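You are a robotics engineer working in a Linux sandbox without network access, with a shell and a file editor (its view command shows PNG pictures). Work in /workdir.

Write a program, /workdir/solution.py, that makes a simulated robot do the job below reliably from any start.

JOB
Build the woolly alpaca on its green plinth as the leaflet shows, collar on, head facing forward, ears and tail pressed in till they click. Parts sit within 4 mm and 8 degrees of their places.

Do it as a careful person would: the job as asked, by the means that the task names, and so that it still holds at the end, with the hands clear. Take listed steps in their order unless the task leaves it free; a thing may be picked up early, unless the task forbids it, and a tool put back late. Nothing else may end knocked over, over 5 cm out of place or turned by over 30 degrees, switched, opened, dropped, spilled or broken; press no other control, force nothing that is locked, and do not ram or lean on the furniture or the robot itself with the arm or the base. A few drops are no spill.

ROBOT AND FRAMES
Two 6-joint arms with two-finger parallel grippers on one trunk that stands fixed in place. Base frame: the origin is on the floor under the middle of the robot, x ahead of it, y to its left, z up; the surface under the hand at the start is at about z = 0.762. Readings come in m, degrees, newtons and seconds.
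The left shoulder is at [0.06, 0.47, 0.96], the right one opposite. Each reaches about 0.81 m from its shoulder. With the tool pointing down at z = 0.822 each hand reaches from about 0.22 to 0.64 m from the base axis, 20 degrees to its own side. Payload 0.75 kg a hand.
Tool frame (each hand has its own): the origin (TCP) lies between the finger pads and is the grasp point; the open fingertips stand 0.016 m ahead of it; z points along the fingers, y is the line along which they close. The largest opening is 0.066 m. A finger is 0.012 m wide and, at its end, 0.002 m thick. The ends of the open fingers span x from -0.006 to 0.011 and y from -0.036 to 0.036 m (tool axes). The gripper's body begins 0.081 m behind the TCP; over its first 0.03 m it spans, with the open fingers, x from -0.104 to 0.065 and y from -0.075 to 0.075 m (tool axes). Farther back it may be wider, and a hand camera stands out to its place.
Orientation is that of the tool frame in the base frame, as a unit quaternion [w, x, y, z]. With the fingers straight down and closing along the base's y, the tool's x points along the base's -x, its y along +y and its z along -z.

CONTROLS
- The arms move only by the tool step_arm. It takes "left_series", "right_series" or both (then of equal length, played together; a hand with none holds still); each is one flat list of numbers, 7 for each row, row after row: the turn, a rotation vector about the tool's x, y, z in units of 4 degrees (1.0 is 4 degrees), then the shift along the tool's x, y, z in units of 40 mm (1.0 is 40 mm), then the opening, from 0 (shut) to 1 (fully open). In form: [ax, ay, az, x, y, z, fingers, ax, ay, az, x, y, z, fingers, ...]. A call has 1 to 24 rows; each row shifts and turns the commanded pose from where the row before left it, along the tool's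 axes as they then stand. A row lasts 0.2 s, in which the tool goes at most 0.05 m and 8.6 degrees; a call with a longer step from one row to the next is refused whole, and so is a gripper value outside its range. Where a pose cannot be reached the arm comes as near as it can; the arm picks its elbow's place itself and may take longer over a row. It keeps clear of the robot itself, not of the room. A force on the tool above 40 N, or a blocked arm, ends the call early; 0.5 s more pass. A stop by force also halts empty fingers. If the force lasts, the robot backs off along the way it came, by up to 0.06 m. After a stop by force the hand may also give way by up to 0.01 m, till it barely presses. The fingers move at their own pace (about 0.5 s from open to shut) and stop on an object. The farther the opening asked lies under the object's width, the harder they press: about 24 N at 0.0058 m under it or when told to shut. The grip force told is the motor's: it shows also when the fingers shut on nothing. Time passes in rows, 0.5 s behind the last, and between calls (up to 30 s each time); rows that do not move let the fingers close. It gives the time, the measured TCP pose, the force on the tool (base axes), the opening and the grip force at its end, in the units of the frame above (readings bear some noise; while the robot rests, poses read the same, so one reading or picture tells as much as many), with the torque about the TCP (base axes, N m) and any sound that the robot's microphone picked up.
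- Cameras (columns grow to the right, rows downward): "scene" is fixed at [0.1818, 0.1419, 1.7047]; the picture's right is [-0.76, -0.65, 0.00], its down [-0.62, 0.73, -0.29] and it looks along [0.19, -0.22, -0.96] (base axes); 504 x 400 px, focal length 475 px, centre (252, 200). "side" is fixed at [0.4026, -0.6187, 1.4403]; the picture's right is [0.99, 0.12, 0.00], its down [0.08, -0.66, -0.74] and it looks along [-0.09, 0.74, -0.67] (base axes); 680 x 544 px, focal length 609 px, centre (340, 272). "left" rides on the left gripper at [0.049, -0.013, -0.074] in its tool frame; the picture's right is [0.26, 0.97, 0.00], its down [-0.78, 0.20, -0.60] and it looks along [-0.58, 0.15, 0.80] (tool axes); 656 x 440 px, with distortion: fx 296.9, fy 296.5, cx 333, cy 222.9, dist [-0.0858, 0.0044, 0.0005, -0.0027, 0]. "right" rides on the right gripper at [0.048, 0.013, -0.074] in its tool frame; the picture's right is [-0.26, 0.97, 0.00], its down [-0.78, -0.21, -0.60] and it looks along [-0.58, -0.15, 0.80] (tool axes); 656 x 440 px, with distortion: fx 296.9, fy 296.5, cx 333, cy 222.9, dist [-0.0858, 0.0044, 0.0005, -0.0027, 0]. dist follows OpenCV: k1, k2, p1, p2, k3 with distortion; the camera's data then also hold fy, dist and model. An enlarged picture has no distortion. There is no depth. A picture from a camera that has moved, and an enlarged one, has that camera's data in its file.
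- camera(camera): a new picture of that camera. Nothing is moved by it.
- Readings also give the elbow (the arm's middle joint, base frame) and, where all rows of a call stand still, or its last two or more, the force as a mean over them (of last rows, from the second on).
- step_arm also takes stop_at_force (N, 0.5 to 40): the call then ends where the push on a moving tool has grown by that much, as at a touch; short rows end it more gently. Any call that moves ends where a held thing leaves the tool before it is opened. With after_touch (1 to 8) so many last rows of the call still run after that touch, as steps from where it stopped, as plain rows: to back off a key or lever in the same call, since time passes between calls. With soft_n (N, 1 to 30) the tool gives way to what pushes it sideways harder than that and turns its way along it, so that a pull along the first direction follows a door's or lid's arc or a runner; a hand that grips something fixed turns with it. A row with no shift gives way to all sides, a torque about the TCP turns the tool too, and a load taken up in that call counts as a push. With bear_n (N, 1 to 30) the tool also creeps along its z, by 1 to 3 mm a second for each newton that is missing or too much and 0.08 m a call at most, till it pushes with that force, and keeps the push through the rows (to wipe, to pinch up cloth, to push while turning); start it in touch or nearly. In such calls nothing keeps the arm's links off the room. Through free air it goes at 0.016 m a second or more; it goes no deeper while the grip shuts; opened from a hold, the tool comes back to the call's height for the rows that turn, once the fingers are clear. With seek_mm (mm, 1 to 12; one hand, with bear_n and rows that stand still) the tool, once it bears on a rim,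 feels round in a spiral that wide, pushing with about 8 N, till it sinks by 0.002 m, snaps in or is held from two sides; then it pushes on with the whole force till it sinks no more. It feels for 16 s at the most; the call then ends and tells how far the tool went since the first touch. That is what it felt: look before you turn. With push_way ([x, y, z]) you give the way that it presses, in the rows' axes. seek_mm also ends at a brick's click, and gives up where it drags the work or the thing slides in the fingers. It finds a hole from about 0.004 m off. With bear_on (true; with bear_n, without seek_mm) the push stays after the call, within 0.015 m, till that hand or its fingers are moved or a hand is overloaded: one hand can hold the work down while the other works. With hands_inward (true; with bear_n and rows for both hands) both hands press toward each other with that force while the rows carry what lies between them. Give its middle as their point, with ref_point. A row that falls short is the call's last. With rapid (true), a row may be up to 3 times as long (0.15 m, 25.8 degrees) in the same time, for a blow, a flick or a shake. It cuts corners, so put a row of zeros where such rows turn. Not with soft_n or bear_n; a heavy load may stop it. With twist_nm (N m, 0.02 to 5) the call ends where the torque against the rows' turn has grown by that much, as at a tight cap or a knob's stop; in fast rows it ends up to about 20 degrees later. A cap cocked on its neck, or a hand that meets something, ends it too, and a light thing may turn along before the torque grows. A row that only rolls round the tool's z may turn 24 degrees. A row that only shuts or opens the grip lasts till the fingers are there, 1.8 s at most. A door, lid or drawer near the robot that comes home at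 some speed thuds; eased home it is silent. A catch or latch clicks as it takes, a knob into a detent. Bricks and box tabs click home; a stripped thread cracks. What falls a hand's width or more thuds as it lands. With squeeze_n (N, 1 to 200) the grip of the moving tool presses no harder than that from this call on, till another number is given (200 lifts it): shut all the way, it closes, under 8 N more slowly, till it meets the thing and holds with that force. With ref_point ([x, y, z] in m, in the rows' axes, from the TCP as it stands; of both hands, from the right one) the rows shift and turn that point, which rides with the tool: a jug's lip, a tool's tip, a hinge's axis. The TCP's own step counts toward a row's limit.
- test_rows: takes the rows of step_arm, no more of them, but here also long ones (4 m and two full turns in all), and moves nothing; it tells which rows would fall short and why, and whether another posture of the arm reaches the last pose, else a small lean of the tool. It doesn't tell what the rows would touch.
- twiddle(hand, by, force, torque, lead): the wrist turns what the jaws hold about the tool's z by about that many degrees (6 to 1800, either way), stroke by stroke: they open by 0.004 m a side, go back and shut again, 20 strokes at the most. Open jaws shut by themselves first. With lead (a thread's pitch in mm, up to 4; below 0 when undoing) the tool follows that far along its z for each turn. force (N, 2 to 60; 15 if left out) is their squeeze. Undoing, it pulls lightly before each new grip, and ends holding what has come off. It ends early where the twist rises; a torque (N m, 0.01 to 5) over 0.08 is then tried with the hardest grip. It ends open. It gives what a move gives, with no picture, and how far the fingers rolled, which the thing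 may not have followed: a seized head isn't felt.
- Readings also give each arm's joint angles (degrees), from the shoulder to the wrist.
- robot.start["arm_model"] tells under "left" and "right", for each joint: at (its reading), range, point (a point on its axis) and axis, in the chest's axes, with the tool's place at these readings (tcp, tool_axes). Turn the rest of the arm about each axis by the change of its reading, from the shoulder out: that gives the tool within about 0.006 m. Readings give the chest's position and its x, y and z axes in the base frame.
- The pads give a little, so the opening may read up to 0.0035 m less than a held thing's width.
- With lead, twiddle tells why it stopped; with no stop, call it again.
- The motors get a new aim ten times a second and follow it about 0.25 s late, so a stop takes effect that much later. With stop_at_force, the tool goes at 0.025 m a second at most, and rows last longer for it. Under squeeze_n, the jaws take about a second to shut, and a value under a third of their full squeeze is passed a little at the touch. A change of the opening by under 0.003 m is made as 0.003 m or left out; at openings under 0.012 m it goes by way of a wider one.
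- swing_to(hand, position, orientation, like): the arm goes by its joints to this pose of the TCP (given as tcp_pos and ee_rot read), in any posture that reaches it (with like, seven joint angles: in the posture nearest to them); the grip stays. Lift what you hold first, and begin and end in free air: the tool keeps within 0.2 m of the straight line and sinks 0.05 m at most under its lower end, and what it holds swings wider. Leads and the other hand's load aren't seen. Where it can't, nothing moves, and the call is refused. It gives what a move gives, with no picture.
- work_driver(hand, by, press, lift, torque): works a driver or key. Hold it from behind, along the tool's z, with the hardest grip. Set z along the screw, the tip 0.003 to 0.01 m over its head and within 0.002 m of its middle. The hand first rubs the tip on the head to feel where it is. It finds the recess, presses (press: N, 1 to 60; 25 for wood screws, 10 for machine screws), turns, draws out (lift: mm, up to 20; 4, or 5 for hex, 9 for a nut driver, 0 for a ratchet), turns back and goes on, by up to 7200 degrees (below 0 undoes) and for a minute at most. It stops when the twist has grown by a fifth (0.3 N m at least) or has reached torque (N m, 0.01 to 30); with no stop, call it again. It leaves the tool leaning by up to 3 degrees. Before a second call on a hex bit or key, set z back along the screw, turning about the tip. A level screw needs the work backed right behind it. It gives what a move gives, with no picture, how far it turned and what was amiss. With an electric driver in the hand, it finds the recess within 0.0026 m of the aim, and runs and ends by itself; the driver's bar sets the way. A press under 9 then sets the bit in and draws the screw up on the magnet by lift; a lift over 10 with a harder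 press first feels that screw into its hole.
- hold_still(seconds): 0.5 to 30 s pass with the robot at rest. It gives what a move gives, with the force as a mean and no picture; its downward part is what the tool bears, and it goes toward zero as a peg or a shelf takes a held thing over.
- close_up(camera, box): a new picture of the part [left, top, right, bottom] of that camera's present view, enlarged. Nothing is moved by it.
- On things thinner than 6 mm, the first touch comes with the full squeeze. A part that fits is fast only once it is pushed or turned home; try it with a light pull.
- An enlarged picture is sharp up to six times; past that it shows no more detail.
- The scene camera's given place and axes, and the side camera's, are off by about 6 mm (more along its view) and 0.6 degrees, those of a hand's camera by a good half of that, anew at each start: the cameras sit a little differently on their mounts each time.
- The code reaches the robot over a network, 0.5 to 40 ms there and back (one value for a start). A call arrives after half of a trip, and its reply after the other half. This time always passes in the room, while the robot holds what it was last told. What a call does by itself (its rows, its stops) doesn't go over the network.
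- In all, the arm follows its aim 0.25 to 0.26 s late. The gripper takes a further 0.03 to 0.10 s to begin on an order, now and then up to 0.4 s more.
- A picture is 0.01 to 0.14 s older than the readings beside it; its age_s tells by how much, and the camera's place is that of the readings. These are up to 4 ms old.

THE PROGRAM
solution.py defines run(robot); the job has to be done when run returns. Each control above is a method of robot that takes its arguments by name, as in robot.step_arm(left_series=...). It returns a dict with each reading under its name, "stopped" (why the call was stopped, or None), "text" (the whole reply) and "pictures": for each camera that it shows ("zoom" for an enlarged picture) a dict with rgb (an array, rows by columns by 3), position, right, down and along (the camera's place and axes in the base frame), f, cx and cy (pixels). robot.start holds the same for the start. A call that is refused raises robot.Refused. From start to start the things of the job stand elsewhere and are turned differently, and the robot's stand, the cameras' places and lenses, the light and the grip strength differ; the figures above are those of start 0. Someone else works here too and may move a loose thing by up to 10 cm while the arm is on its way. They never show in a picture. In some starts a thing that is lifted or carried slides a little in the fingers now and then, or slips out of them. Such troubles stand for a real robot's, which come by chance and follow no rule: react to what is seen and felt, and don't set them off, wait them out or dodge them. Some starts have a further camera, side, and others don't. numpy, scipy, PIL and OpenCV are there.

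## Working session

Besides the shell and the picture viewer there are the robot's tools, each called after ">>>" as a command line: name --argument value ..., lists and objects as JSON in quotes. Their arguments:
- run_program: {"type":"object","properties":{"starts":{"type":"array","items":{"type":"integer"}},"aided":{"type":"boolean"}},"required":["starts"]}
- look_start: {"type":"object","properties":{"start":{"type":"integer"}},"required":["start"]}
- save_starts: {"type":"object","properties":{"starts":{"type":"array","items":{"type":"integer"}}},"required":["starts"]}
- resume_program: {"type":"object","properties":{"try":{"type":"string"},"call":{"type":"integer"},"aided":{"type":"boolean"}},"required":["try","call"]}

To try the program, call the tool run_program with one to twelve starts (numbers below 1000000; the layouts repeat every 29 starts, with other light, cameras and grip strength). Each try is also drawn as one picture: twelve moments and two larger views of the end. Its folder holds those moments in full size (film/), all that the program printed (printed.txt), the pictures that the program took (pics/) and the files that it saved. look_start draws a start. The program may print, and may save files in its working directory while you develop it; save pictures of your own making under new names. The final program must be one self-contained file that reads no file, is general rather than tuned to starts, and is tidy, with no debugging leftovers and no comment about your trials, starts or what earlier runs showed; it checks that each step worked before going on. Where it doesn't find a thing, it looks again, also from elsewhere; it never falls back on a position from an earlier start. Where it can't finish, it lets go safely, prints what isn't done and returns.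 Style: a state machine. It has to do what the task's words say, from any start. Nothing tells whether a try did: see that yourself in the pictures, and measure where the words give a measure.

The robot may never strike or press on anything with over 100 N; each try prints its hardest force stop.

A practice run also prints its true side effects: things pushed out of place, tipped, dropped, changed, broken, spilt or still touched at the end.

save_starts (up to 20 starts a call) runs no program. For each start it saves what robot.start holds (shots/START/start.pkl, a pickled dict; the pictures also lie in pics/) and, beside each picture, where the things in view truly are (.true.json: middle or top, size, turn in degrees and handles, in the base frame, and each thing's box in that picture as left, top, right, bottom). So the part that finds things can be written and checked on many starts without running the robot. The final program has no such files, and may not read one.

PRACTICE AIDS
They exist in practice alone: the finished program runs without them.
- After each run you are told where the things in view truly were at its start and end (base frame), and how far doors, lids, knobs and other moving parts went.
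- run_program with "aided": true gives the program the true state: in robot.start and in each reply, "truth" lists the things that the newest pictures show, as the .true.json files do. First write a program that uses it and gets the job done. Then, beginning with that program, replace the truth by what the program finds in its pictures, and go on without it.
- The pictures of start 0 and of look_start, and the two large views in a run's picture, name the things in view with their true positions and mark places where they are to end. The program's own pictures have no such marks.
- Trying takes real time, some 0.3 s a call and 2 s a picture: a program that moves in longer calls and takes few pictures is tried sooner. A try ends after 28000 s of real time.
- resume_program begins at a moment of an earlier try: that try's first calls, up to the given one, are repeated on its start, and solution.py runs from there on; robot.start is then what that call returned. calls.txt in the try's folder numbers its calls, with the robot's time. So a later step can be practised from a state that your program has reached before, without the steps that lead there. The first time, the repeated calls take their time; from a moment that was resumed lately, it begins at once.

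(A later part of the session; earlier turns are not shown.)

```bash
cd /workdir && wc -l src/*.py dev/*.py && cat src/a_geometry.py src/b_vision.py
```

```text
   308 src/a_geometry.py
   316 src/b_vision.py
   115 src/c_parts.py
   254 src/d_arm.py
   234 src/e_plan.py
   139 src/g_senses.py
    19 dev/ana1.py
    39 dev/ana2.py
    10 dev/ana3.py
    20 dev/ana4.py
     7 dev/ana5.py
    91 dev/base.py
    41 dev/calib.py
    77 dev/dims.py
    65 dev/exp1.py
    25 dev/fake.py
    11 dev/g1.py
    14 dev/kin0.py
  1366 dev/lib.py
    30 dev/meas.py
    19 dev/ortho.py
    13 dev/ortho2.py
    34 dev/t1.py
    16 dev/t2.py
    12 dev/t3.py
    23 dev/t4.py
    70 dev/tools.py
    18 dev/truth.py
  3386 total
import math
from collections import namedtuple
from functools import cached_property, lru_cache

import cv2
import numpy as np
from scipy.spatial import ConvexHull

cv2.setNumThreads(1)

MM = 1e-3
DEG = math.pi / 180
TABLE_Z = 0.762
UP = np.array([0.0, 0.0, 1.0])
HANDS = ("left", "right")


# ----------------------------------------------------------------------------------------------
# Rigid transforms
# ----------------------------------------------------------------------------------------------

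def rot_x(a):
    c, s = math.cos(a), math.sin(a)
    return np.array([[1, 0, 0], [0, c, -s], [0, s, c]])


def rot_y(a):
    c, s = math.cos(a), math.sin(a)
    return np.array([[c, 0, s], [0, 1, 0], [-s, 0, c]])


def rot_z(a):
    c, s = math.cos(a), math.sin(a)
    return np.array([[c, -s, 0], [s, c, 0], [0, 0, 1]])


def rot_exp(v):
    return cv2.Rodrigues(np.array(v, float))[0]


def rot_log(R):
    v = 0.5 * np.array([R[2, 1] - R[1, 2], R[0, 2] - R[2, 0], R[1, 0] - R[0, 1]])
    s, c = norm(v), 0.5 * (R[0, 0] + R[1, 1] + R[2, 2] - 1)
    if s < 1e-4:
        return v if c > 0 else cv2.Rodrigues(np.array(R, float))[0].ravel()
    return v * (math.atan2(s, c) / s)


def rot_between(a, b):
    """The shortest turn that takes direction a to direction b."""
    axis = cross(a, b)
    return rot_exp(unit(axis) * math.atan2(norm(axis), float(np.dot(a, b))))


def norm(v):
    return math.sqrt(float(np.dot(v, v)))


def unit(v):
    return np.asarray(v, float) / max(norm(v), 1e-12)


def cross(a, b):
    return np.array([a[1] * b[2] - a[2] * b[1], a[2] * b[0] - a[0] * b[2], a[0] * b[1] - a[1] * b[0]])


def skew(v):
    return np.array([[0, -v[2], v[1]], [v[2], 0, -v[0]], [-v[1], v[0], 0]])


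def angle_between(a, b):
    return math.atan2(norm(cross(a, b)), float(np.dot(a, b)))


def heading(v):
    return math.atan2(v[1], v[0])


def wrap(a, period=2 * math.pi):
    return (a + period / 2) % period - period / 2


def pose(R=None, p=(0, 0, 0)):
    T = np.eye(4)
    if R is not None:
        T[:3, :3] = R
    T[:3, 3] = p
    return T


def inverse(T):
    return pose(T[:3, :3].T, -T[:3, :3].T @ T[:3, 3])


def apply(T, points):
    return np.asarray(points, float) @ T[:3, :3].T + T[:3, 3]


def shifted(T, d):
    return pose(T[:3, :3], T[:3, 3] + d)


def nudged(T, twist):
    """T shifted by twist[:3] and turned about its own origin by twist[3:], in its parent's axes."""
    return pose(rot_exp(twist[3:]) @ T[:3, :3], T[:3, 3] + twist[:3])


def twist_between(A, B):
    """The twist that nudges A to B."""
    return np.concatenate([B[:3, 3] - A[:3, 3], rot_log(B[:3, :3] @ A[:3, :3].T)])


def spread(shift_mm, turn_deg, pivot=None):
    """A twist's covariance; the turns are about pivot (measured from the origin) if one is given."""
    sigma = np.concatenate([np.broadcast_to(shift_mm, 3) * MM, np.broadcast_to(turn_deg, 3) * DEG])
    A = np.eye(6)
    if pivot is not None:
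        A[:3, 3:] = skew(pivot)
    return A @ np.diag(sigma ** 2) @ A.T


class Frame:
    """A rigid thing, placed relative to its parent or, without one, in the base frame."""

    def __init__(self, name, local=None, parent=None, shape=None):
        self.name, self.parent, self.shape = name, parent, shape
        self.local = np.eye(4) if local is None else local

    @property
    def world(self):
        return self.local if self.parent is None else self.parent.world @ self.local

    def chain(self):
        return [self] if self.parent is None else [self] + self.parent.chain()

    def hang_on(self, parent):
        world = self.world
        self.parent = parent
        self.local = world if parent is None else inverse(parent.world) @ world

    def state(self):
        return self.local

    def displace(self, state, change):
        self.local = nudged(state, change)

    def change_from(self, state):
        return twist_between(state, self.local)

    def lever(self, point):
        """The twist about the point, in base axes, that each of this frame's six unknowns makes."""
        axes = np.eye(3) if self.parent is None else self.parent.world[:3, :3]
        matrix = np.zeros((6, 6))
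        matrix[:3, :3] = matrix[3:, 3:] = axes
        matrix[:3, 3:] = skew(self.world[:3, 3] - point) @ axes
        return matrix


# ----------------------------------------------------------------------------------------------
# Shapes: edges to look for and convex pieces that hide them (built in millimetres)
# ----------------------------------------------------------------------------------------------

ANY_EDGE, HUE_EDGE, DARK_INSIDE = range(3)
Piece = namedtuple("Piece", "normals offsets centre radius facets")


def outline(half_x, half_y, radius, steps):
    """A rounded rectangle, counterclockwise."""
    points = []
    for k, (sx, sy) in enumerate(((1, 1), (-1, 1), (-1, -1), (1, -1))):
        a = (k + np.linspace(0, 1, steps + 1)) * math.pi / 2
        points.append(np.c_[sx * (half_x - radius) + radius * np.cos(a),
                            sy * (half_y - radius) + radius * np.sin(a)])
    return np.vstack(points)


def ring_points(rings, steps, place):
    """Rings are (z, radius) or (z, half_x, half_y, corner radius)."""
    layers = []
    for z, *size in rings:
        flat = outline(*(size * 3 if len(size) == 1 else size), steps)
        layers.append(np.c_[flat, np.full(len(flat), z)])
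    layers = np.array(layers)
    distinct = np.abs(layers - np.roll(layers, 1, axis=1)).max(axis=(0, 2)) > 1e-6
    return apply(np.eye(4) if place is None else place, layers[:, distinct]) * MM


def convex_piece(points):
    hull = ConvexHull(points)
    planes = hull.equations[np.unique(np.round(hull.equations, 5), axis=0, return_index=True)[1]]
    centre = (points.min(0) + points.max(0)) / 2
    return Piece(planes[:, :3], planes[:, 3], centre, np.linalg.norm(points - centre, axis=1).max(),
                 points[hull.simplices])


class Shape:
    """Each edge is a row: start, end, the normals of its two faces, sharp, cue, tolerance."""

    def __init__(self):
        self.edges = np.zeros((0, 15))
        self.pieces = []
        self.clouds = {}

    def add_edges(self, start, end, first, second, sharp, cue, tolerance):
        start, end, first, second = (np.reshape(v, (-1, 3)) for v in (start, end, first, second))
        rows = np.c_[start, end, first, second, np.tile([sharp, cue, tolerance * MM], (len(start), 1))]
        self.edges = np.vstack([self.edges, rows])

    def block(self, rings, place=None):
        self.pieces.append(convex_piece(ring_points(rings, 3, place).reshape(-1, 3)))
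        return self

    def boxes(self, *slices):
        """A convex piece through slices (z, low x, high x, low y, high y)."""
        corners = [(x, y, z) for z, *span in slices for x in span[:2] for y in span[2:]]
        self.pieces.append(convex_piece(np.array(corners, float) * MM))
        return self

    def cloud(self, spacing):
        """Points all over the surface, about spacing millimetres apart, the outermost preferred."""
        if spacing not in self.clouds:
            found = []
            for piece in self.pieces:
                points = []
                for facet in piece.facets:
                    steps = 1 + int(2 * np.ptp(facet, axis=0).max() / (spacing * MM))
                    shares = np.array([(i, j, steps - i - j) for i in range(steps + 1) for j in range(steps + 1 - i)])
                    points.append(shares @ facet / steps)
                points = np.vstack(points)
                points = points[np.argsort(-np.linalg.norm(points - piece.centre, axis=1))]
                cells = np.floor((points - piece.centre) / (spacing * MM))
                found.append(points[np.unique(cells, axis=0, return_index=True)[1]])
            self.clouds[spacing] = np.vstack(found)
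        return self.clouds[spacing]

    def solid(self, rings, place=None, creases=(), unseen=(), cue=ANY_EDGE, tolerance=0.1):
        """A convex solid through rings of rising z; creases and unseen list rings by their index."""
        P = ring_points(rings, 10, place)
        Q = np.roll(P, -1, axis=1)
        sides = np.cross(Q[1:] - P[:-1], P[1:] - Q[:-1])
        sides /= np.maximum(np.linalg.norm(sides, axis=2, keepdims=True), 1e-15)
        cap = np.broadcast_to(UP if place is None else place[:3, 2], P[:1].shape)
        faces = np.concatenate([-cap, sides, cap])
        for k in range(len(rings)):
            if k not in unseen:
                self.add_edges(P[k], Q[k], faces[k], faces[k + 1], k in creases,
                               cue, tolerance)
        self.add_edges(P[:-1], P[1:], np.roll(sides, 1, axis=1), sides, False, cue, tolerance)
        return self.block(rings, place)

    def hole(self, x, y, z, half, chamfer, square=False):
        """A chamfered hole in a top face."""
        rings = [(z - d, h, h, 0 if square else h) for d, h in ((chamfer, half), (0, half + chamfer))]
        P = ring_points(rings, 4, pose(p=(x, y, 0)))
        Q = np.roll(P, -1, axis=1)
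        inward = -np.cross(Q[1] - P[0], P[1] - Q[0])
        inward /= np.linalg.norm(inward, axis=1, keepdims=True)
        top = np.broadcast_to(UP, P[1].shape)
        self.add_edges(P[1], Q[1], top, top, True, ANY_EDGE, 0.15)
        self.add_edges(P[0], Q[0], inward, inward, 2, DARK_INSIDE, 0.1)
        return self


class Solids:
    """The convex pieces of some things, where these stand now."""

    def __init__(self, things):
        self.planes, spheres = [], []
        for thing in things:
            T = thing.world
            for piece in thing.shape.pieces:
                normals = T[:3, :3] @ piece.normals.T
                self.planes.append((normals, piece.offsets - T[:3, 3] @ normals))
                spheres.append((*apply(T, piece.centre), piece.radius))
        spheres = np.reshape(spheres, (-1, 4))
        self.centres, self.radii = spheres[:, :3], spheres[:, 3]

    def hide(self, points, eye, margin=-0.35 * MM):
        """Which points cannot be seen from the eye."""
        out = np.zeros(len(points), bool)
        rays, centres = points - eye, self.centres - eye
        lengths = np.linalg.norm(rays, axis=1)[:, None]
        along = rays @ centres.T / lengths
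        nearest = np.clip(along, 0, lengths)
        crossed = (centres ** 2).sum(1) + nearest * (nearest - 2 * along) < (self.radii + abs(margin)) ** 2
        for k in np.nonzero(crossed.any(0))[0]:
            near = np.nonzero(crossed[:, k] & ~out)[0]
            normals, offsets = self.planes[k]
            rate = rays[near] @ normals
            cut = (margin - offsets - eye @ normals) / np.where(np.abs(rate) < 1e-12, 1e-12, rate)
            enter = np.where(rate < 0, cut, 0).max(1, initial=0)
            leave = np.where(rate >= 0, cut, 1).min(1, initial=1)
            out[near[enter < leave]] = True
        return out

    def distances(self, points, horizon):
        """How far, at least, each point is from every piece; no more than the horizon."""
        out = np.full(len(points), horizon)
        gaps = np.maximum(np.maximum(points.min(0) - self.centres, self.centres - points.max(0)), 0)
        close = np.nonzero(np.linalg.norm(gaps, axis=1) < self.radii + horizon)[0]
        centres = self.centres[close]
        within = ((points ** 2).sum(1)[:, None] - 2 * points @ centres.T
                  < (self.radii[close] + horizon) ** 2 - (centres ** 2).sum(1))
        for k in np.nonzero(within.any(0))[0]:
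            near = np.nonzero(within[:, k])[0]
            normals, offsets = self.planes[close[k]]
            out[near] = np.minimum(out[near], (points[near] @ normals + offsets).max(1))
        return out


# ----------------------------------------------------------------------------------------------
# Fitting shapes to pictures
# ----------------------------------------------------------------------------------------------

Samples = namedtuple("Samples", "points tangents cues tolerances")
SHAPE_ERROR = spread(0.12, 0.2)


def project(lens, T, points):
    """Pixels and depths of points (base frame) for a camera at T."""
    local = (np.reshape(points, (-1, 3)) - T[:3, 3]) @ T[:3, :3]
    flat = local[:, :2] / np.maximum(local[:, 2:], 1e-3)
    if "dist" in lens:
        k1, k2, p1, p2 = lens["dist"][:4]
        x, y = flat.T
        r2 = np.minimum(x * x + y * y, 3.0)
        gain = 1 + k1 * r2 + k2 * r2 * r2
        flat = np.c_[x * gain + 2 * p1 * x * y + p2 * (r2 + 2 * x * x),
                     y * gain + 2 * p2 * x * y + p1 * (r2 + 2 * y * y)]
    return flat * (lens["f"], lens.get("fy", lens["f"])) + (lens["cx"] - 0.5, lens["cy"] - 0.5), local[:, 2]


class Shot:
    """One picture, with the frame of the camera that took it."""

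    def __init__(self, picture, camera):
        self.camera, self.rgb = camera, np.ascontiguousarray(picture["rgb"])
        self.lens, self.focal = {k: v for k, v in picture.items() if k != "rgb"}, picture["f"]
        self.size = np.array(self.rgb.shape[1::-1])
        self.smooth = cv2.GaussianBlur(self.rgb.astype(np.float32), (0, 0), 0.9)

    def project(self, points):
        return project(self.lens, self.camera.world, points)

    def shows(self, points, margin=3):
        pixels, depth = self.project(points)
        return (depth > 0.02) & (pixels > margin).all(1) & (pixels < self.size - 1 - margin).all(1)

    def colours(self, pixels):
        grid = np.asarray(pixels, np.float32)
        return cv2.remap(self.smooth, grid, None, cv2.INTER_LINEAR, borderMode=cv2.BORDER_REPLICATE)

    @cached_property
    def edge_maps(self):
        """At half size, how plainly an edge runs in each of eight directions."""
        dx, dy = (cv2.Sobel(self.smooth, cv2.CV_32F, *order, scale=0.125) for order in ((1, 0), (0, 1)))
        total = np.ones((1, 3), np.float32)
        xx, xy, yy = (cv2.transform(v, total) for v in (dx * dx, dx * dy, dy * dy))
        size, angle = cv2.cartToPolar(xx - yy, 2 * xy)
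        level = cv2.blur(cv2.transform(self.smooth, total), (7, 7)) / 1.73 + 40
        size = np.sqrt(size)
        strength = np.clip(((size - 0.6 * cv2.blur(size, (9, 9))) / level - 0.003) / 0.012, 0, 1)
        strength = (strength * 200).astype(np.uint8)
        sector = (angle * (8 / math.pi)).astype(np.uint8) % 16
        maps = []
        for k in range(8):
            gain = np.zeros(256, np.uint8)
            gain[(2 * k + np.arange(-2, 2)) % 16] = 170, 255, 255, 170
            found = cv2.dilate(cv2.multiply(strength, cv2.LUT(sector, gain), scale=1 / 255), np.ones((3, 3)))
            maps.append(cv2.GaussianBlur(cv2.resize(found, None, fx=0.5, fy=0.5, interpolation=cv2.INTER_AREA),
                                         (0, 0), 0.7))
        maps = np.array(maps, np.int16)
        return np.maximum(maps - maps.sum(0, dtype=np.int16) // 12, 0).astype(np.uint8)

    def normals(self, points, tangents):
        """Pixels of edge points, their depths, and the edges' normals in the picture."""
        pixels, depth = self.project(points)
        along = self.project(points + 1e-4 * tangents)[0] - pixels
        along /= np.maximum(np.linalg.norm(along, axis=1, keepdims=True), 1e-12)
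        return pixels, depth, np.c_[-along[:, 1], along[:, 0]]


def edge_samples(shot, thing, solids, spacing=5.0, most=220):
    """Points on the thing's edges that the shot should show, in the thing's own frame.

    The tangents run so that the normal in the picture points out of the outline."""
    T, eye = thing.world, shot.camera.world[:3, 3]
    edges = thing.shape.edges
    to_eye = apply(inverse(T), eye) - edges[:, :3]
    to_eye /= np.linalg.norm(to_eye, axis=1, keepdims=True)
    first, second = (np.einsum("ij,ij->i", to_eye, edges[:, k:k + 3]) for k in (6, 9))
    rim = (first > 0) != (second > 0)
    seen = rim | ((edges[:, 12] > 0) & (np.minimum(first, second) > 0.12))
    edges, flip = edges[seen], (rim & (first > 0))[seen]
    span = edges[:, 3:6] - edges[:, :3]
    depth = max(norm(eye - T[:3, 3]), 0.04)
    lengths = np.linalg.norm(np.cross(span, to_eye[seen]), axis=1) * shot.focal / depth
    ends = np.cumsum(lengths)
    if not len(ends):
        return Samples(np.zeros((0, 3)), np.zeros((0, 3)), np.zeros(0, int), np.zeros(0))
    step = max(spacing, ends[-1] / (2 * most))
    marks = np.arange(step / 2, ends[-1], step)
    k = np.searchsorted(ends, marks)
    points = edges[k, 3:6] - span[k] * ((ends[k] - marks) / lengths[k])[:, None]
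    tangents = span[k] / np.linalg.norm(span[k], axis=1, keepdims=True) * np.where(flip[k], -1, 1)[:, None]
    keep = np.nonzero(shot.shows(apply(T, points)))[0]
    lifted = apply(T, points[keep] + np.outer(edges[k[keep], 12] == 2, UP) * 1.2 * MM)
    keep = keep[~solids.hide(lifted, eye)]
    if len(keep) > most:
        keep = keep[np.linspace(0, len(keep) - 1, most).astype(int)]
    return Samples(points[keep], tangents[keep], edges[k[keep], 13].astype(int), edges[k[keep], 14])


def edge_candidates(shot, pixels, normals, cues, reach, keep=4):
    """The strongest edges across each sample: their offsets in pixels and their merits (0 to 1)."""
    steps = np.arange(-reach - 2, reach + 3, dtype=np.float32)
    line = pixels[:, None] + steps[None, :, None] * normals[:, None]
    along = 1.3 * np.c_[normals[:, 1], -normals[:, 0]][:, None]
    before, middle, after = (shot.colours(line + k * along) for k in (-1, 0, 1))
    colour = (before + middle + after) / 3
    slope = (colour[:, 2:] - colour[:, :-2]) / 2
    colour = colour[:, 1:-1]
    level = np.sqrt((colour * colour).sum(2))
    size = np.sqrt((slope * slope).sum(2))
    aslant = np.sqrt(((after - before)[:, 1:-1] ** 2).sum(2)) / 2.6
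    brighter = (slope * colour).sum(2) / (level + 1e-3)
    hue = np.sqrt(np.maximum(size * size - brighter * brighter, 0))
    strength = np.choose(cues[:, None], [np.hypot(size, 2 * hue), 5 * hue, brighter]) * (aslant < 0.6 * size)
    strength = (strength / (level + 40))[:, 1:-1]
    low, peak, high = size[:, :-2], size[:, 1:-1], size[:, 2:]
    merit = np.where((peak > low) & (peak >= high), np.clip((strength - 0.008) / 0.04, 0, None), 0)
    offsets = steps[2:-2] + 0.5 * (low - high) / np.minimum(low - 2 * peak + high, -1e-6)
    best = np.argsort(-merit, axis=1)[:, :keep]
    merit = np.take_along_axis(merit, best, 1)
    return np.take_along_axis(offsets, best, 1), merit / (0.5 + merit)


def direction_bins(normals):
    return np.round(np.arctan2(normals[:, 1], normals[:, 0]) * (8 / math.pi)).astype(int) % 8


def slide(maps, layers, pixels, low, high):
    """The mean of maps[layer] at the pixels (half size), for each shift from low to high."""
    height, width = maps.shape[1:]
    total = np.zeros((high[1] - low[1] + 1, high[0] - low[0] + 1), np.uint16)
    for layer, (x, y) in zip(layers, (np.round(pixels / 2 - 0.25).astype(int) + low).tolist()):
        x0, y0, x1, y1 = max(x, 0), max(y, 0), min(x + total.shape[1], width), min(y + total.shape[0], height)
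        if x0 < x1 and y0 < y1:
            total[y0 - y:y1 - y, x0 - x:x1 - x] += maps[layer, y0:y1, x0:x1]
    return total.astype(np.float32) / (200 * max(len(pixels), 1))


class Match:
    """The samples of one thing in one shot, with the edges found near them."""

    def __init__(self, shot, thing, solids):
        self.shot, self.thing = shot, thing
        self.samples = edge_samples(shot, thing, solids)
        self.count = len(self.samples.points)
        T = thing.world
        self.pixels, depth, self.normals = shot.normals(apply(T, self.samples.points),
                                                        self.samples.tangents @ T[:3, :3].T)
        self.sigma = np.hypot(0.4, self.samples.tolerances * shot.focal / np.maximum(depth, 0.02))
        self.offsets = self.merits = None
        self.agree, self.blur = 0.0, 0.5

    def search(self, reach):
        self.offsets, self.merits = edge_candidates(self.shot, self.pixels, self.normals, self.samples.cues, reach)

    def jacobian(self):
        """How far each sample has moved across its edge, and how it moves with a twist of the thing."""
        T, C = self.thing.world, self.shot.camera.world
        points = apply(T, self.samples.points)
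        pixels, depth = self.shot.project(points)
        across = self.normals @ C[:3, :2].T
        slant = np.einsum("ij,ij->i", across, points - C[:3, 3]) / depth
        gradient = (across - slant[:, None] * C[:3, 2]) * (self.shot.focal / depth)[:, None]
        moved = np.einsum("ij,ij->i", pixels - self.pixels, self.normals)
        return moved, np.hstack([gradient, np.cross(points - T[:3, 3], gradient)])

    def pull(self):
        """Information and gradient for a twist of the thing; each sample is drawn to the edges near it."""
        moved, jacobian = self.jacobian()
        gaps = self.offsets - moved[:, None]
        draw = self.merits * np.exp(-0.5 * (gaps / np.hypot(1.5 * self.sigma, self.blur)[:, None]) ** 2)
        total = draw.sum(1)
        self.agree = float(np.mean(np.minimum(total / 0.3, 1)))
        weights = 0.3 / (total + 0.08) / (self.sigma ** 2 + 0.25 * self.blur ** 2)
        information = jacobian.T @ (jacobian * (weights * total)[:, None])
        soften = np.linalg.inv(np.eye(6) + information @ SHAPE_ERROR)
        return soften @ information, soften @ (jacobian.T @ (weights * (draw * gaps).sum(1)))


class Belief:
    """The joint uncertainty of all frames whose place is estimated."""

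    def __init__(self):
        self.slots, self.covariance = {}, np.zeros((0, 0))

    def restart(self, frame, covariance):
        if frame not in self.slots:
            self.slots[frame] = np.arange(6) + len(self.covariance)
            self.covariance = np.pad(self.covariance, (0, 6))
        self.fade(frame, 0.0, covariance)

    def fade(self, frame, keep, covariance):
        """Keeps that share of the frame's error, and adds a new one."""
        slot = self.slots[frame]
        self.covariance[slot] *= keep
        self.covariance[:, slot] *= keep
        self.covariance[np.ix_(slot, slot)] += covariance

    def loosen(self, frame, covariance):
        self.fade(frame, 1.0, covariance)


class Fit:
    """Moves things and cameras, as far as the belief lets them, till the things' edges lie on the shots'.

    It ends by keep(), which the belief learns from, or by undo()."""

    def __init__(self, belief, shots, things, blockers, only=None):
        self.belief, self.shots, self.things, self.blockers = belief, shots, things, blockers
        chains = [f for leaf in things + [s.camera for s in shots] for f in leaf.chain()]
        self.frames = only or [f for f in dict.fromkeys(chains) if f in belief.slots]
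        self.states = [f.state() for f in self.frames]
        self.slots = np.concatenate([belief.slots[f] for f in self.frames])
        self.prior = belief.covariance[np.ix_(self.slots, self.slots)]
        self.change = np.zeros(len(self.slots))
        self.information, self.drive = np.zeros_like(self.prior), np.zeros_like(self.change)
        self.matches = []

    def jump(self, change):
        self.change = change
        for k, (frame, state) in enumerate(zip(self.frames, self.states)):
            frame.displace(state, change[6 * k:6 * k + 6])

    def resume(self):
        """Goes on from wherever the frames have been put meanwhile."""
        self.change = np.concatenate([f.change_from(state) for f, state in zip(self.frames, self.states)])
        return self

    def sample(self):
        solids = Solids(self.blockers)
        self.matches = [m for m in (Match(s, t, solids) for s in self.shots for t in self.things) if m.count >= 5]
        for match in self.matches:
            moved, moving, origin = match.thing.chain(), match.shot.camera.chain(), match.thing.world[:3, 3]
            signs = [(f in moved) - (f in moving) for f in self.frames]
            match.lever = np.hstack([sign * f.lever(origin) if sign else np.zeros((6, 6))
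                                     for f, sign in zip(self.frames, signs)])

    def step(self, gain=1.0):
        self.information = np.zeros_like(self.prior)
        gradient = np.zeros_like(self.change)
        for match in self.matches:
            information, pull = match.pull()
            self.information += gain * match.lever.T @ information @ match.lever
            gradient += gain * match.lever.T @ pull
        self.drive = np.linalg.solve(np.eye(len(gradient)) + self.information @ self.prior,
                                     gradient + self.information @ self.change)
        self.jump(self.prior @ self.drive)

    def doubt(self, match):
        """How far, in pixels, the match's edges may be from where the belief had them."""
        jacobian = match.jacobian()[1]
        return math.sqrt(np.mean(np.sum(jacobian @ (match.lever @ self.prior @ match.lever.T) * jacobian, axis=1)))

    def lock_on(self, span):
        """Takes up the common shift in the first shot, up to span pixels, that suits the things best."""
        self.sample()
        self.matches = [m for m in self.matches if m.shot is self.shots[0]]
        if not self.matches:
            return self
        pixels, normals = np.vstack([m.pixels for m in self.matches]), np.vstack([m.normals for m in self.matches])
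        some, half = slice(None, None, 1 + len(pixels) // 300), int(span / 2) + 1
        score = slide(self.shots[0].edge_maps, direction_bins(normals[some]), pixels[some], (-half,) * 2, (half,) * 2)
        steps = np.arange(-half, half + 1) / half
        shift = 2.0 * (np.array(cv2.minMaxLoc(score * (1 - 0.15 * np.add.outer(steps ** 2, steps ** 2)))[3]) - half)
        for match in self.matches:
            match.offsets, match.merits, match.blur = (match.normals @ shift)[:, None], np.ones((match.count, 1)), 1e3
        self.step(1e5)
        return self

    def run(self, widest=9.0):
        """Draws in from blurs of at most widest pixels."""
        self.sample()
        blurs = {(m.shot, m.thing): min(max(self.doubt(m), 1.5), widest) for m in self.matches}
        while True:
            last = max(blurs.values(), default=0) <= 2.0
            for match in self.matches:
                match.blur = blurs.get((match.shot, match.thing), 1.5)
                match.search(int(2 * match.blur + 2))
            for _ in range(4 if last else 3):
                self.step()
                for match in self.matches:
                    match.blur = max(0.68 * match.blur, 0.5)
            if last:
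                return self
            blurs = {key: max(0.36 * blur, 1.5) for key, blur in blurs.items()}
            self.sample()

    def seen(self, thing=None):
        return sum(m.count for m in self.matches if thing in (None, m.thing))

    def agreement(self, thing=None):
        return sum(m.agree * m.count for m in self.matches if thing in (None, m.thing)) / (self.seen(thing) + 3)

    def strain(self):
        """The squared distance from the belief, in standard deviations."""
        return float(self.change @ self.drive)

    def undo(self):
        self.jump(np.zeros_like(self.change))

    def keep(self):
        belief = self.belief
        shared = belief.covariance[:, self.slots]
        change = shared @ self.drive
        for frame, slot in belief.slots.items():
            if frame not in self.frames:
                frame.displace(frame.state(), change[slot])
        gain = np.linalg.solve(np.eye(len(self.slots)) + self.information @ self.prior, self.information)
        covariance = belief.covariance - shared @ gain @ shared.T
        belief.covariance = (covariance + covariance.T) / 2
```

```bash
cd /workdir && cat src/c_parts.py src/d_arm.py
```

```text
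# ----------------------------------------------------------------------------------------------
# The kit. Each part's origin lies on the face that it sits on, z up, x toward the alpaca's nose.
# ----------------------------------------------------------------------------------------------

LEG_HOLES = [(x, y, 22.0) for x in (40.0, -40.0) for y in (13.0, -13.0)]
RACK_HOLES = [(x, y, 24.0) for x in (24.0, -24.0) for y in (27.0, -27.0)]
EAR_HOLES = [(-5.0, y, 32.0) for y in (9.5, -9.5)]
NECK_HOLE, TAIL_HOLE = (40.0, 0.0, 44.0), (-46.0, 0.0, 44.0)
LEG_LENGTH, NECK_LENGTH = 55.0, 56.0


def slab(half_x, half_y, radius, height):
    return Shape().solid([(z, half_x - 0.25, half_y - 0.25, radius) for z in (0.25, height - 0.25)], creases=(1,))


def plinth_shape():
    shape = slab(75, 42, 13.8, 22)
    for place in LEG_HOLES:
        shape.hole(*place, 4.1, 0.9)
    return shape


def parts_rack_shape():
    shape = slab(45, 50, 4.2, 24)
    for place, half in zip(RACK_HOLES, (3.3, 2.9, 6.4, 2.9)):
        shape.hole(*place, half, 1.1, square=half > 6)
    return shape


def leg_shape():
    return (Shape().solid([(-15, 2.4), (-13, 4), (0, 4)], unseen=(2,))
            .solid([(0, 7.25), (11, 7.25)], creases=(1,))
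            .solid([(11, 6.85), (LEG_LENGTH, 6.85)], creases=(1,), unseen=(0,))
            .solid([(LEG_LENGTH, 4), (63.5, 4), (65.5, 2.4)], unseen=(0,)))


def body_shape():
    band = pose(rot_y(math.pi / 2), (0, 0, 22))
    return (Shape().solid([(z, 59.8, 21.7, 11) for z in (0.3, 43.8)], creases=(1,), unseen=(0,), tolerance=0.2)
            .solid([(z, 62, 23.9, 12.5) for z in (1.5, 40.5)], cue=HUE_EDGE, tolerance=0.7)
            .solid([(x, 24.2, 25.2, 4) for x in (-27.5, 17.5)], band, cue=HUE_EDGE, tolerance=0.7)
            .hole(*NECK_HOLE, 6.15, 0.9, square=True).hole(*TAIL_HOLE, 3.05, 0.9))


def neck_shape():
    return (Shape().solid([(z, 5.8, 5.8, 0) for z in (-14, 0)], unseen=(1,), tolerance=0.15)
            .solid([(0, 11), (NECK_LENGTH, 11)], creases=(1,))
            .solid([(3, 12.05), (54, 12.05)], cue=HUE_EDGE, tolerance=0.5)
            .solid([(z, 5.8, 5.8, 0) for z in (NECK_LENGTH, 68)], creases=(1,), tolerance=0.15))


def head_shape():
    skull = [(z, 18 - d, 17 - d, 6.8 - d) for z, d in ((0, 0.6), (1.5, 0), (30.3, 0), (31.7, 0.5))]
    muzzle = [(z, 10.5 - d, 10 - d, 5.2 - d) for z, d in ((0, 2.5), (1, 1), (3.5, 0), (16, 0), (18.5, 1), (19.5, 2.5))]
    shape = Shape().solid(skull, creases=(3,), tolerance=0.3).solid(muzzle, pose(p=(26.5, 0, 0)), tolerance=0.4)
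    for place in EAR_HOLES:
        shape.hole(*place, 2.55, 0.8)
    return shape


def ear_shape():
    return (Shape().solid([(-10, 1.7), (-9.2, 2.45), (0, 2.45)], unseen=(2,))
            .solid([(0, 4.5), (6, 5.95), (12, 6.2), (18, 5.5), (24, 4), (30, 1)], creases=(0,)))


def tail_shape():
    pompom = [(15 - 12.3 * math.cos(a), 12.3 * math.sin(a)) for a in np.linspace(0.15, math.pi - 0.15, 10)]
    return (Shape().solid([(-12, 2.2), (-11.2, 2.95), (0, 2.95)], unseen=(2,))
            .solid([(0, 5.2), (5, 5.2)], creases=(0,), unseen=(1,))
            .solid(pompom, cue=HUE_EDGE, tolerance=0.7))


def collar_shape():
    shape = Shape().solid([(0, 17.2), (1.3, 18.4), (9.7, 18.4), (11, 17.2)], cue=HUE_EDGE, tolerance=0.3)
    rim = ring_points([(10.6, 12.8)], 8, None)[0]
    top = np.broadcast_to(UP, rim.shape)
    shape.add_edges(rim, np.roll(rim, -1, axis=0), top, top, True, ANY_EDGE, 0.4)
    shape.pieces = []
    for k in range(6):
        shape.block([(z, 2.2, 8, 0) for z in (0.5, 10.5)], pose(rot_z(k * math.pi / 3)) @ pose(p=(14.2, 0, 0)))
    return shape


def leaflet_shape():
    """The leaning sheet; its origin is the middle of its front foot, x away from the reader."""
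    shape = Shape()
    for low in np.arange(-210, 210, 105):
        shape.boxes((0, 0, 193, low, low + 105), (265, 149, 155, low, low + 105))
    foot, top = np.array([(0, 210, 0), (0, -210, 0)]) * MM, np.array([(150, 210, 265), (150, -210, 265)]) * MM
    ring = np.array([foot[0], foot[1], top[1], top[0]])
    face = np.broadcast_to(unit((-265, 0, 150)), ring.shape)
    shape.add_edges(ring, np.roll(ring, -1, axis=0), face, face, True, ANY_EDGE, 1.0)
    return shape


SHAPES = {"plinth": plinth_shape(), "leg rack": slab(45, 50, 4.2, 24), "parts rack": parts_rack_shape(),
          "leg": leg_shape(), "body": body_shape(), "neck": neck_shape(), "head": head_shape(),
          "ear": ear_shape(), "tail": tail_shape(), "collar": collar_shape(), "leaflet": leaflet_shape()}

# How each part is handled (millimetres and degrees).
#   grip, width: where the fingers take it, and how wide it is there; spins: from how many sides they can;
#   depth: how far the fingertips reach past the grip; tilt: the best angle of the fingers to its axis;
#   turns: in how many ways it fits its seat; travel: how far it slides into its seat; entry: the point that leads.
Handling = namedtuple("Handling", "grip width spins depth tilt turns travel entry")
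HANDLING = {
    "leg": Handling((0, 0, 40), 13.7, 24, 11, 45, 24, 15, (0, 0, -15)),
    "body": Handling((0, 0, 31), 50.5, 2, 10, 15, 2, 10.5, (0, 0, 0)),
    "tail": Handling((0, 0, 15), 24.6, 24, 9, 55, 24, 12, (0, 0, -12)),
    "neck": Handling((0, 0, 36), 24.1, 24, 11, 45, 4, 14, (0, 0, -14)),
    "collar": Handling((0, 0, 6), 38.0, 24, 6, 25, 24, 68, (0, 0, 0)),
    "head": Handling((2, 0, 19), 34.0, 2, 9, 25, 1, 12, (0, 0, 0)),
    "ear": Handling((0, 0, 13), 12.4, 24, 6, 65, 24, 10, (0, 0, -10)),
}


# ----------------------------------------------------------------------------------------------
# The arms
# ----------------------------------------------------------------------------------------------

UPPER_ARM, FOREARM, WRIST_TO_TCP = np.array([0.05955, 0.0, 0.3]), 0.3, 0.1997
LOWEST = np.radians([-175, -104, 2, -175, -105, -175])
HIGHEST = np.radians([175, 70, 178, 175, 126, 175])
DOWN = np.diag([-1.0, 1.0, -1.0])
FULL_OPENING = 0.066
FINGERTIP = np.array([3.5, 0.0, 16.0]) * MM

# Friction and weight keep a joint this far above its command while it turns up, and down.
LAG_RISING = np.radians([-0.08, 0.3, 0.2, -0.1, -0.05, -0.1])
LAG_FALLING = np.radians([0.08, 1.6, 0.85, 0.1, 0.15, 0.1])
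STIFFNESS = np.array([43.0, 265.0, 227.0, 78.0, 37.0, 10.4])
UNMODELLED = spread(0.5, 0.13)


def finger_shapes(side):
    slices = [(16, -1.5, 8.7, 0, 1.6), (-30, -21.5, 17, 3.7, 24.5), (-47, -29, 28, 5, 27.5), (-69, -22, 16, 6, 26)]
    slices = [(z, x0, x1, side * y0, side * y1) for z, x0, x1, y0, y1 in slices]
    return Shape().boxes(*slices[:2]), Shape().boxes(*slices[1:])


def palm_shape(side):
    blocks = [(-94, -69, -22, 16, -76, 76), (-200, -90, -36, 24, -30, 30), (-140, -92, -120, -66, -23, 23),
              (-140, -116, -66, -36, -20, 20), (-100, -78, 16, 62, 13 * side - 13, 13 * side + 13)]
    shape = Shape()
    for low, high, *span in blocks:
        shape.boxes((low, *span), (high, *span))
    return shape


FINGER_SHAPES = {side: finger_shapes(side) for side in (1, -1)}
FOREARM_SHAPE = Shape().boxes((-25, -25, 25, -38, 38), (150, -25, 25, -38, 38)).boxes(
    (150, -36, 36, -40, 40), (322, -36, 36, -40, 40))
UPPER_ARM_SHAPE = Shape().boxes((0, -25, 25, -50, 50), (310, -25, 70, -45, 45))


class Linkage(Frame):
    """From an arm's shoulder to its TCP. Its unknowns are the errors of the six joint readings."""

    def __init__(self, side, shoulder):
        super().__init__("linkage", parent=shoulder)
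        self.side, self.reading, self.errors = side, np.zeros(6), np.zeros(6)

    def links(self, angles):
        """The upper arm's, forearm's and TCP's poses from the shoulder, and the joints' axes."""
        a, b, c, d, e, f = angles
        upper = rot_z(self.side * a) @ rot_y(b)
        fore = upper @ rot_y(c)
        rolled = fore @ rot_z(self.side * d)
        tool = rolled @ rot_y(e) @ rot_z(self.side * f)
        elbow = upper @ UPPER_ARM
        tcp = elbow + FOREARM * fore[:, 2] + WRIST_TO_TCP * tool[:, 2]
        axes = self.side * UP, upper[:, 1], upper[:, 1], self.side * fore[:, 2], rolled[:, 1], self.side * tool[:, 2]
        return pose(upper), pose(rolled, elbow), pose(tool, tcp), np.array(axes)

    def tcp(self, angles):
        return self.links(angles)[2]

    def jacobian(self, angles):
        """The TCP's twist for each joint, in the shoulder's axes."""
        _, fore, tool, axes = self.links(angles)
        pivots = np.array([(0, 0, 0), (0, 0, 0), fore[:3, 3]] + [tool[:3, 3] - WRIST_TO_TCP * tool[:3, 2]] * 3)
        return np.vstack([np.cross(axes, tool[:3, 3] - pivots).T, axes.T])

    def solutions(self, T):
        """The joint angles, elbow up, that put the TCP at T from the shoulder."""
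        wrist = T[:3, 3] - WRIST_TO_TCP * T[:3, 2]
        upper, kink = norm(UPPER_ARM), math.atan2(UPPER_ARM[0], UPPER_ARM[2])
        cosine = (wrist @ wrist - upper ** 2 - FOREARM ** 2) / (2 * upper * FOREARM)
        if abs(cosine) > 1:
            return []
        bend, waist = math.acos(cosine), heading(wrist)
        lean = (math.atan2(math.hypot(wrist[0], wrist[1]), wrist[2]) - kink
                - math.atan2(FOREARM * math.sin(bend), upper + FOREARM * cosine))
        M = (rot_z(waist) @ rot_y(lean + bend + kink)).T @ T[:3, :3]
        pitch = math.atan2(math.hypot(M[0, 2], M[1, 2]), M[2, 2])
        return [np.array([self.side * waist, lean, bend + kink, self.side * math.atan2(k * M[1, 2], k * M[0, 2]),
                          k * pitch, self.side * math.atan2(k * M[2, 1], -k * M[2, 0])]) for k in (1, -1)]

    def state(self):
        return self.errors

    def displace(self, state, change):
        self.errors = state + change
        self.local = self.tcp(self.reading + self.errors)

    def change_from(self, state):
        return self.errors - state

    def lever(self, point):
        return super().lever(point) @ self.jacobian(self.reading + self.errors)


def camera_pose(picture):
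    left, _, right = np.linalg.svd(np.array([picture["right"], picture["down"], picture["along"]]).T)
    return pose(left @ right, picture["position"])


class Arm:
    """One arm: where it truly is, what it was told, and how to get it somewhere despite its friction."""

    def __init__(self, robot, hand, belief):
        self.robot, self.hand, self.belief = robot, hand, belief
        side = 1 if hand == "right" else -1
        self.origin = np.array([0.06, -0.47 * side, 0.96])
        self.shoulder = Frame("shoulder", pose(p=self.origin))
        self.linkage = Linkage(side, self.shoulder)
        self.tool = Frame("tool", parent=self.linkage, shape=palm_shape(side))
        self.fingers = [Frame("finger", parent=self.tool, shape=s) for k in (1, -1) for s in FINGER_SHAPES[k]]
        self.upper = Frame("upper arm", parent=self.shoulder, shape=UPPER_ARM_SHAPE)
        self.fore = Frame("forearm", parent=self.shoulder, shape=FOREARM_SHAPE)
        self.limbs = [self.tool, self.upper, self.fore] + self.fingers
        belief.restart(self.shoulder, spread(2.5, (0.35, 0.35, 0.05)))
        belief.restart(self.linkage, np.diag(np.radians([1.2, 0.7, 0.7, 2.2, 1.4, 1.8]) ** 2))
        belief.restart(self.tool, UNMODELLED)
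        self.width = self.opening = FULL_OPENING
        self.force, self.held = np.zeros(3), None
        self.read(robot.start)
        self.command = self.angles
        self.lens = {k: v for k, v in robot.start["pictures"][hand].items() if k != "rgb"}
        self.size = robot.start["pictures"][hand]["rgb"].shape[1::-1]
        self.mount = inverse(self.told_pose(self.angles)) @ camera_pose(self.lens)
        self.camera = Frame(hand, self.mount, self.tool)
        along = np.concatenate([self.mount[:3, 2] * 5 * MM, np.zeros(3)])
        belief.restart(self.camera, spread(2.5, 0.4) + np.outer(along, along))

    @property
    def angles(self):
        return self.linkage.reading

    def told_pose(self, angles):
        return shifted(self.linkage.tcp(angles), self.origin)

    def pose_at(self, angles):
        """Where the tool truly is when the joints read these angles."""
        return self.shoulder.local @ self.linkage.tcp(angles + self.linkage.errors) @ self.tool.local

    def postures(self, T):
        """The readings, within the joints' ranges, that put the tool truly at T."""
        local = inverse(self.shoulder.local) @ T @ inverse(self.tool.local)
        found = [q - self.linkage.errors for q in self.linkage.solutions(local)]
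        return [q for q in found if (q > LOWEST + 2.5 * DEG).all() and (q < HIGHEST - 2.5 * DEG).all()]

    def posture_near(self, T, angles):
        """The readings for T that continue from the angles, or None."""
        found = [q for q in self.postures(T) if np.abs(q - angles).max() < 70 * DEG]
        return min(found, key=lambda q: norm(q - angles), default=None)

    def refine(self, angles, twist):
        """Rounded angles, made to agree with a finer reading of the TCP's position or pose."""
        jacobian = self.linkage.jacobian(angles)[:len(twist)]
        noise = np.diag(np.array([0.05 * MM] * 3 + [0.02 * DEG] * 3)[:len(twist)] / (0.05 * DEG)) ** 2
        return angles + jacobian.T @ np.linalg.solve(jacobian @ jacobian.T + noise, twist)

    def take_angles(self, angles):
        keep = math.exp(-norm(angles - self.angles) / (50 * DEG))
        self.belief.fade(self.tool, keep, (1.005 - keep ** 2) * UNMODELLED)
        self.tool.local = nudged(np.eye(4), keep * twist_between(np.eye(4), self.tool.local))
        self.linkage.reading = angles
        self.linkage.displace(self.linkage.errors, 0)
        self.upper.local, self.fore.local = self.linkage.links(angles + self.linkage.errors)[:2]

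    def read(self, reply):
        angles = np.radians(np.delete(reply[self.hand + "_joint angles"], 2))
        self.take_angles(self.refine(angles, np.array(reply[self.hand + "_tcp_pos"]) - self.told_pose(angles)[:3, 3]))
        self.width, self.force = reply[self.hand + "_gripper_width"], np.array(reply[self.hand + "_ft_force"])
        for finger, side in zip(self.fingers, (1, 1, -1, -1)):
            finger.local = pose(p=(0, side * self.width / 2, 0))

    def read_picture(self, picture):
        told = camera_pose(picture) @ inverse(self.mount)
        self.take_angles(self.refine(self.angles, twist_between(self.told_pose(self.angles), told)))

    def send(self, commands, **options):
        """Plays the joint commands, one a row; gives the last reply."""
        poses = [self.linkage.tcp(q) for q in [self.command] + commands]
        rows = [[*(rot_log(A[:3, :3].T @ B[:3, :3]) / (4 * DEG)), *(A[:3, :3].T @ (B[:3, 3] - A[:3, 3]) / 0.04),
                 self.opening / FULL_OPENING] for A, B in zip(poses, poses[1:])]
        for k in range(0, len(rows), 24):
            series = [float(v) for row in rows[k:k + 24] for v in row]
            reply = self.robot.step_arm(**{self.hand + "_series": series}, **options)
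            self.command = commands[min(k + 24, len(rows)) - 1]
            self.read(reply)
            if reply["stopped"]:
                self.command = self.angles - (LAG_RISING + LAG_FALLING) / 2
                break
        return reply

    def pace(self, corners, speed):
        """Commands along the corners, speed metres a row at the most, easing off toward the end."""
        corners = [self.command] + corners
        dense = np.vstack([np.linspace(a, b, 2 + int(np.abs(b - a).max() / (4 * DEG)))[:-1]
                           for a, b in zip(corners, corners[1:])] + [corners[-1]])
        poses = [self.linkage.tcp(q) for q in dense]
        twists = np.array([twist_between(A, B) for A, B in zip(poses, poses[1:])])
        effort = np.max([np.linalg.norm(twists[:, :3], axis=1) / speed,
                         np.linalg.norm(twists[:, 3:], axis=1) / (7.6 * DEG),
                         np.abs(np.diff(dense, axis=0)).max(1) / (10 * DEG)], axis=0)
        marks = np.concatenate([[0], np.cumsum(effort + 1e-9)])
        steps = [1.0] if marks[-1] < 1.0 else [0.6] + [1.0] * max(math.ceil(marks[-1] - 1.65), 0) + [0.7, 0.35]
        when = np.cumsum(steps) * marks[-1] / sum(steps)
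        return list(np.array([np.interp(when, marks, column) for column in dense.T]).T)

    def follow(self, path, speed=0.044):
        """Goes through the readings of the path, leading each joint by its lag."""
        corners, before, lag = [], self.angles, self.angles - self.command
        for target in path:
            rising, falling = target - before > 0.1 * DEG, target - before < -0.1 * DEG
            lag = np.where(rising, LAG_RISING - 0.15 * DEG * (np.arange(6) == 1), np.where(falling, LAG_FALLING, lag))
            corners += [before - lag, target - lag]
            before = target
        return self.send(self.pace(corners, speed))

    def nudge(self, target, push=0.0):
        """One corrective move toward the readings: a joint that has to turn is led across its slack first."""
        step, lag = target - self.angles, self.angles - self.command
        least = np.radians([0.03, 0.05, 0.05, 0.25, 0.15, 0.25])
        lag = np.where(step > least, np.minimum(lag, LAG_RISING + 0.05 * DEG), lag)
        lag = np.where(step < -least, np.maximum(lag, LAG_FALLING - 0.15 * (LAG_FALLING - LAG_RISING)), lag)
        return self.send(self.pace([target - lag + push], 0.02))

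    def grip(self, opening):
        self.opening = min(opening, FULL_OPENING)
        return self.send([self.command])

    def miss(self, goal, point):
        """How far the point (tool frame) is from where it would be with the tool at the goal."""
        return apply(goal, point) - apply(self.tool.world, point)

    def settle(self, goal, point, tolerance, stride=0.1, tries=10):
        """Brings the point (tool frame) to its place, sinking by at most stride a move; tells if it got there."""
        for attempt in range(tries + 1):
            miss = self.miss(goal, point)
            askew = norm(twist_between(self.tool.world, goal)[3:])
            if norm(miss[:2]) < tolerance and abs(miss[2]) < 1.5 * tolerance and askew < 1.2 * DEG:
                return True
            target = self.posture_near(shifted(goal, max(-miss[2] - stride, 0) * UP), self.angles)
            if attempt == tries or target is None or self.nudge(target)["stopped"]:
                return False

    def line(self, shift, speed=0.03):
        """Carries the tool straight by the shift, as far as the arm reaches."""
        path, T = [self.angles], self.tool.world
        for share in np.linspace(0, 1, 2 + int(norm(shift) / 0.02))[1:]:
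            angles = self.posture_near(shifted(T, share * shift), path[-1])
            if angles is None:
                break
            path.append(angles)
        return self.follow(path[1:] or path, speed)
```

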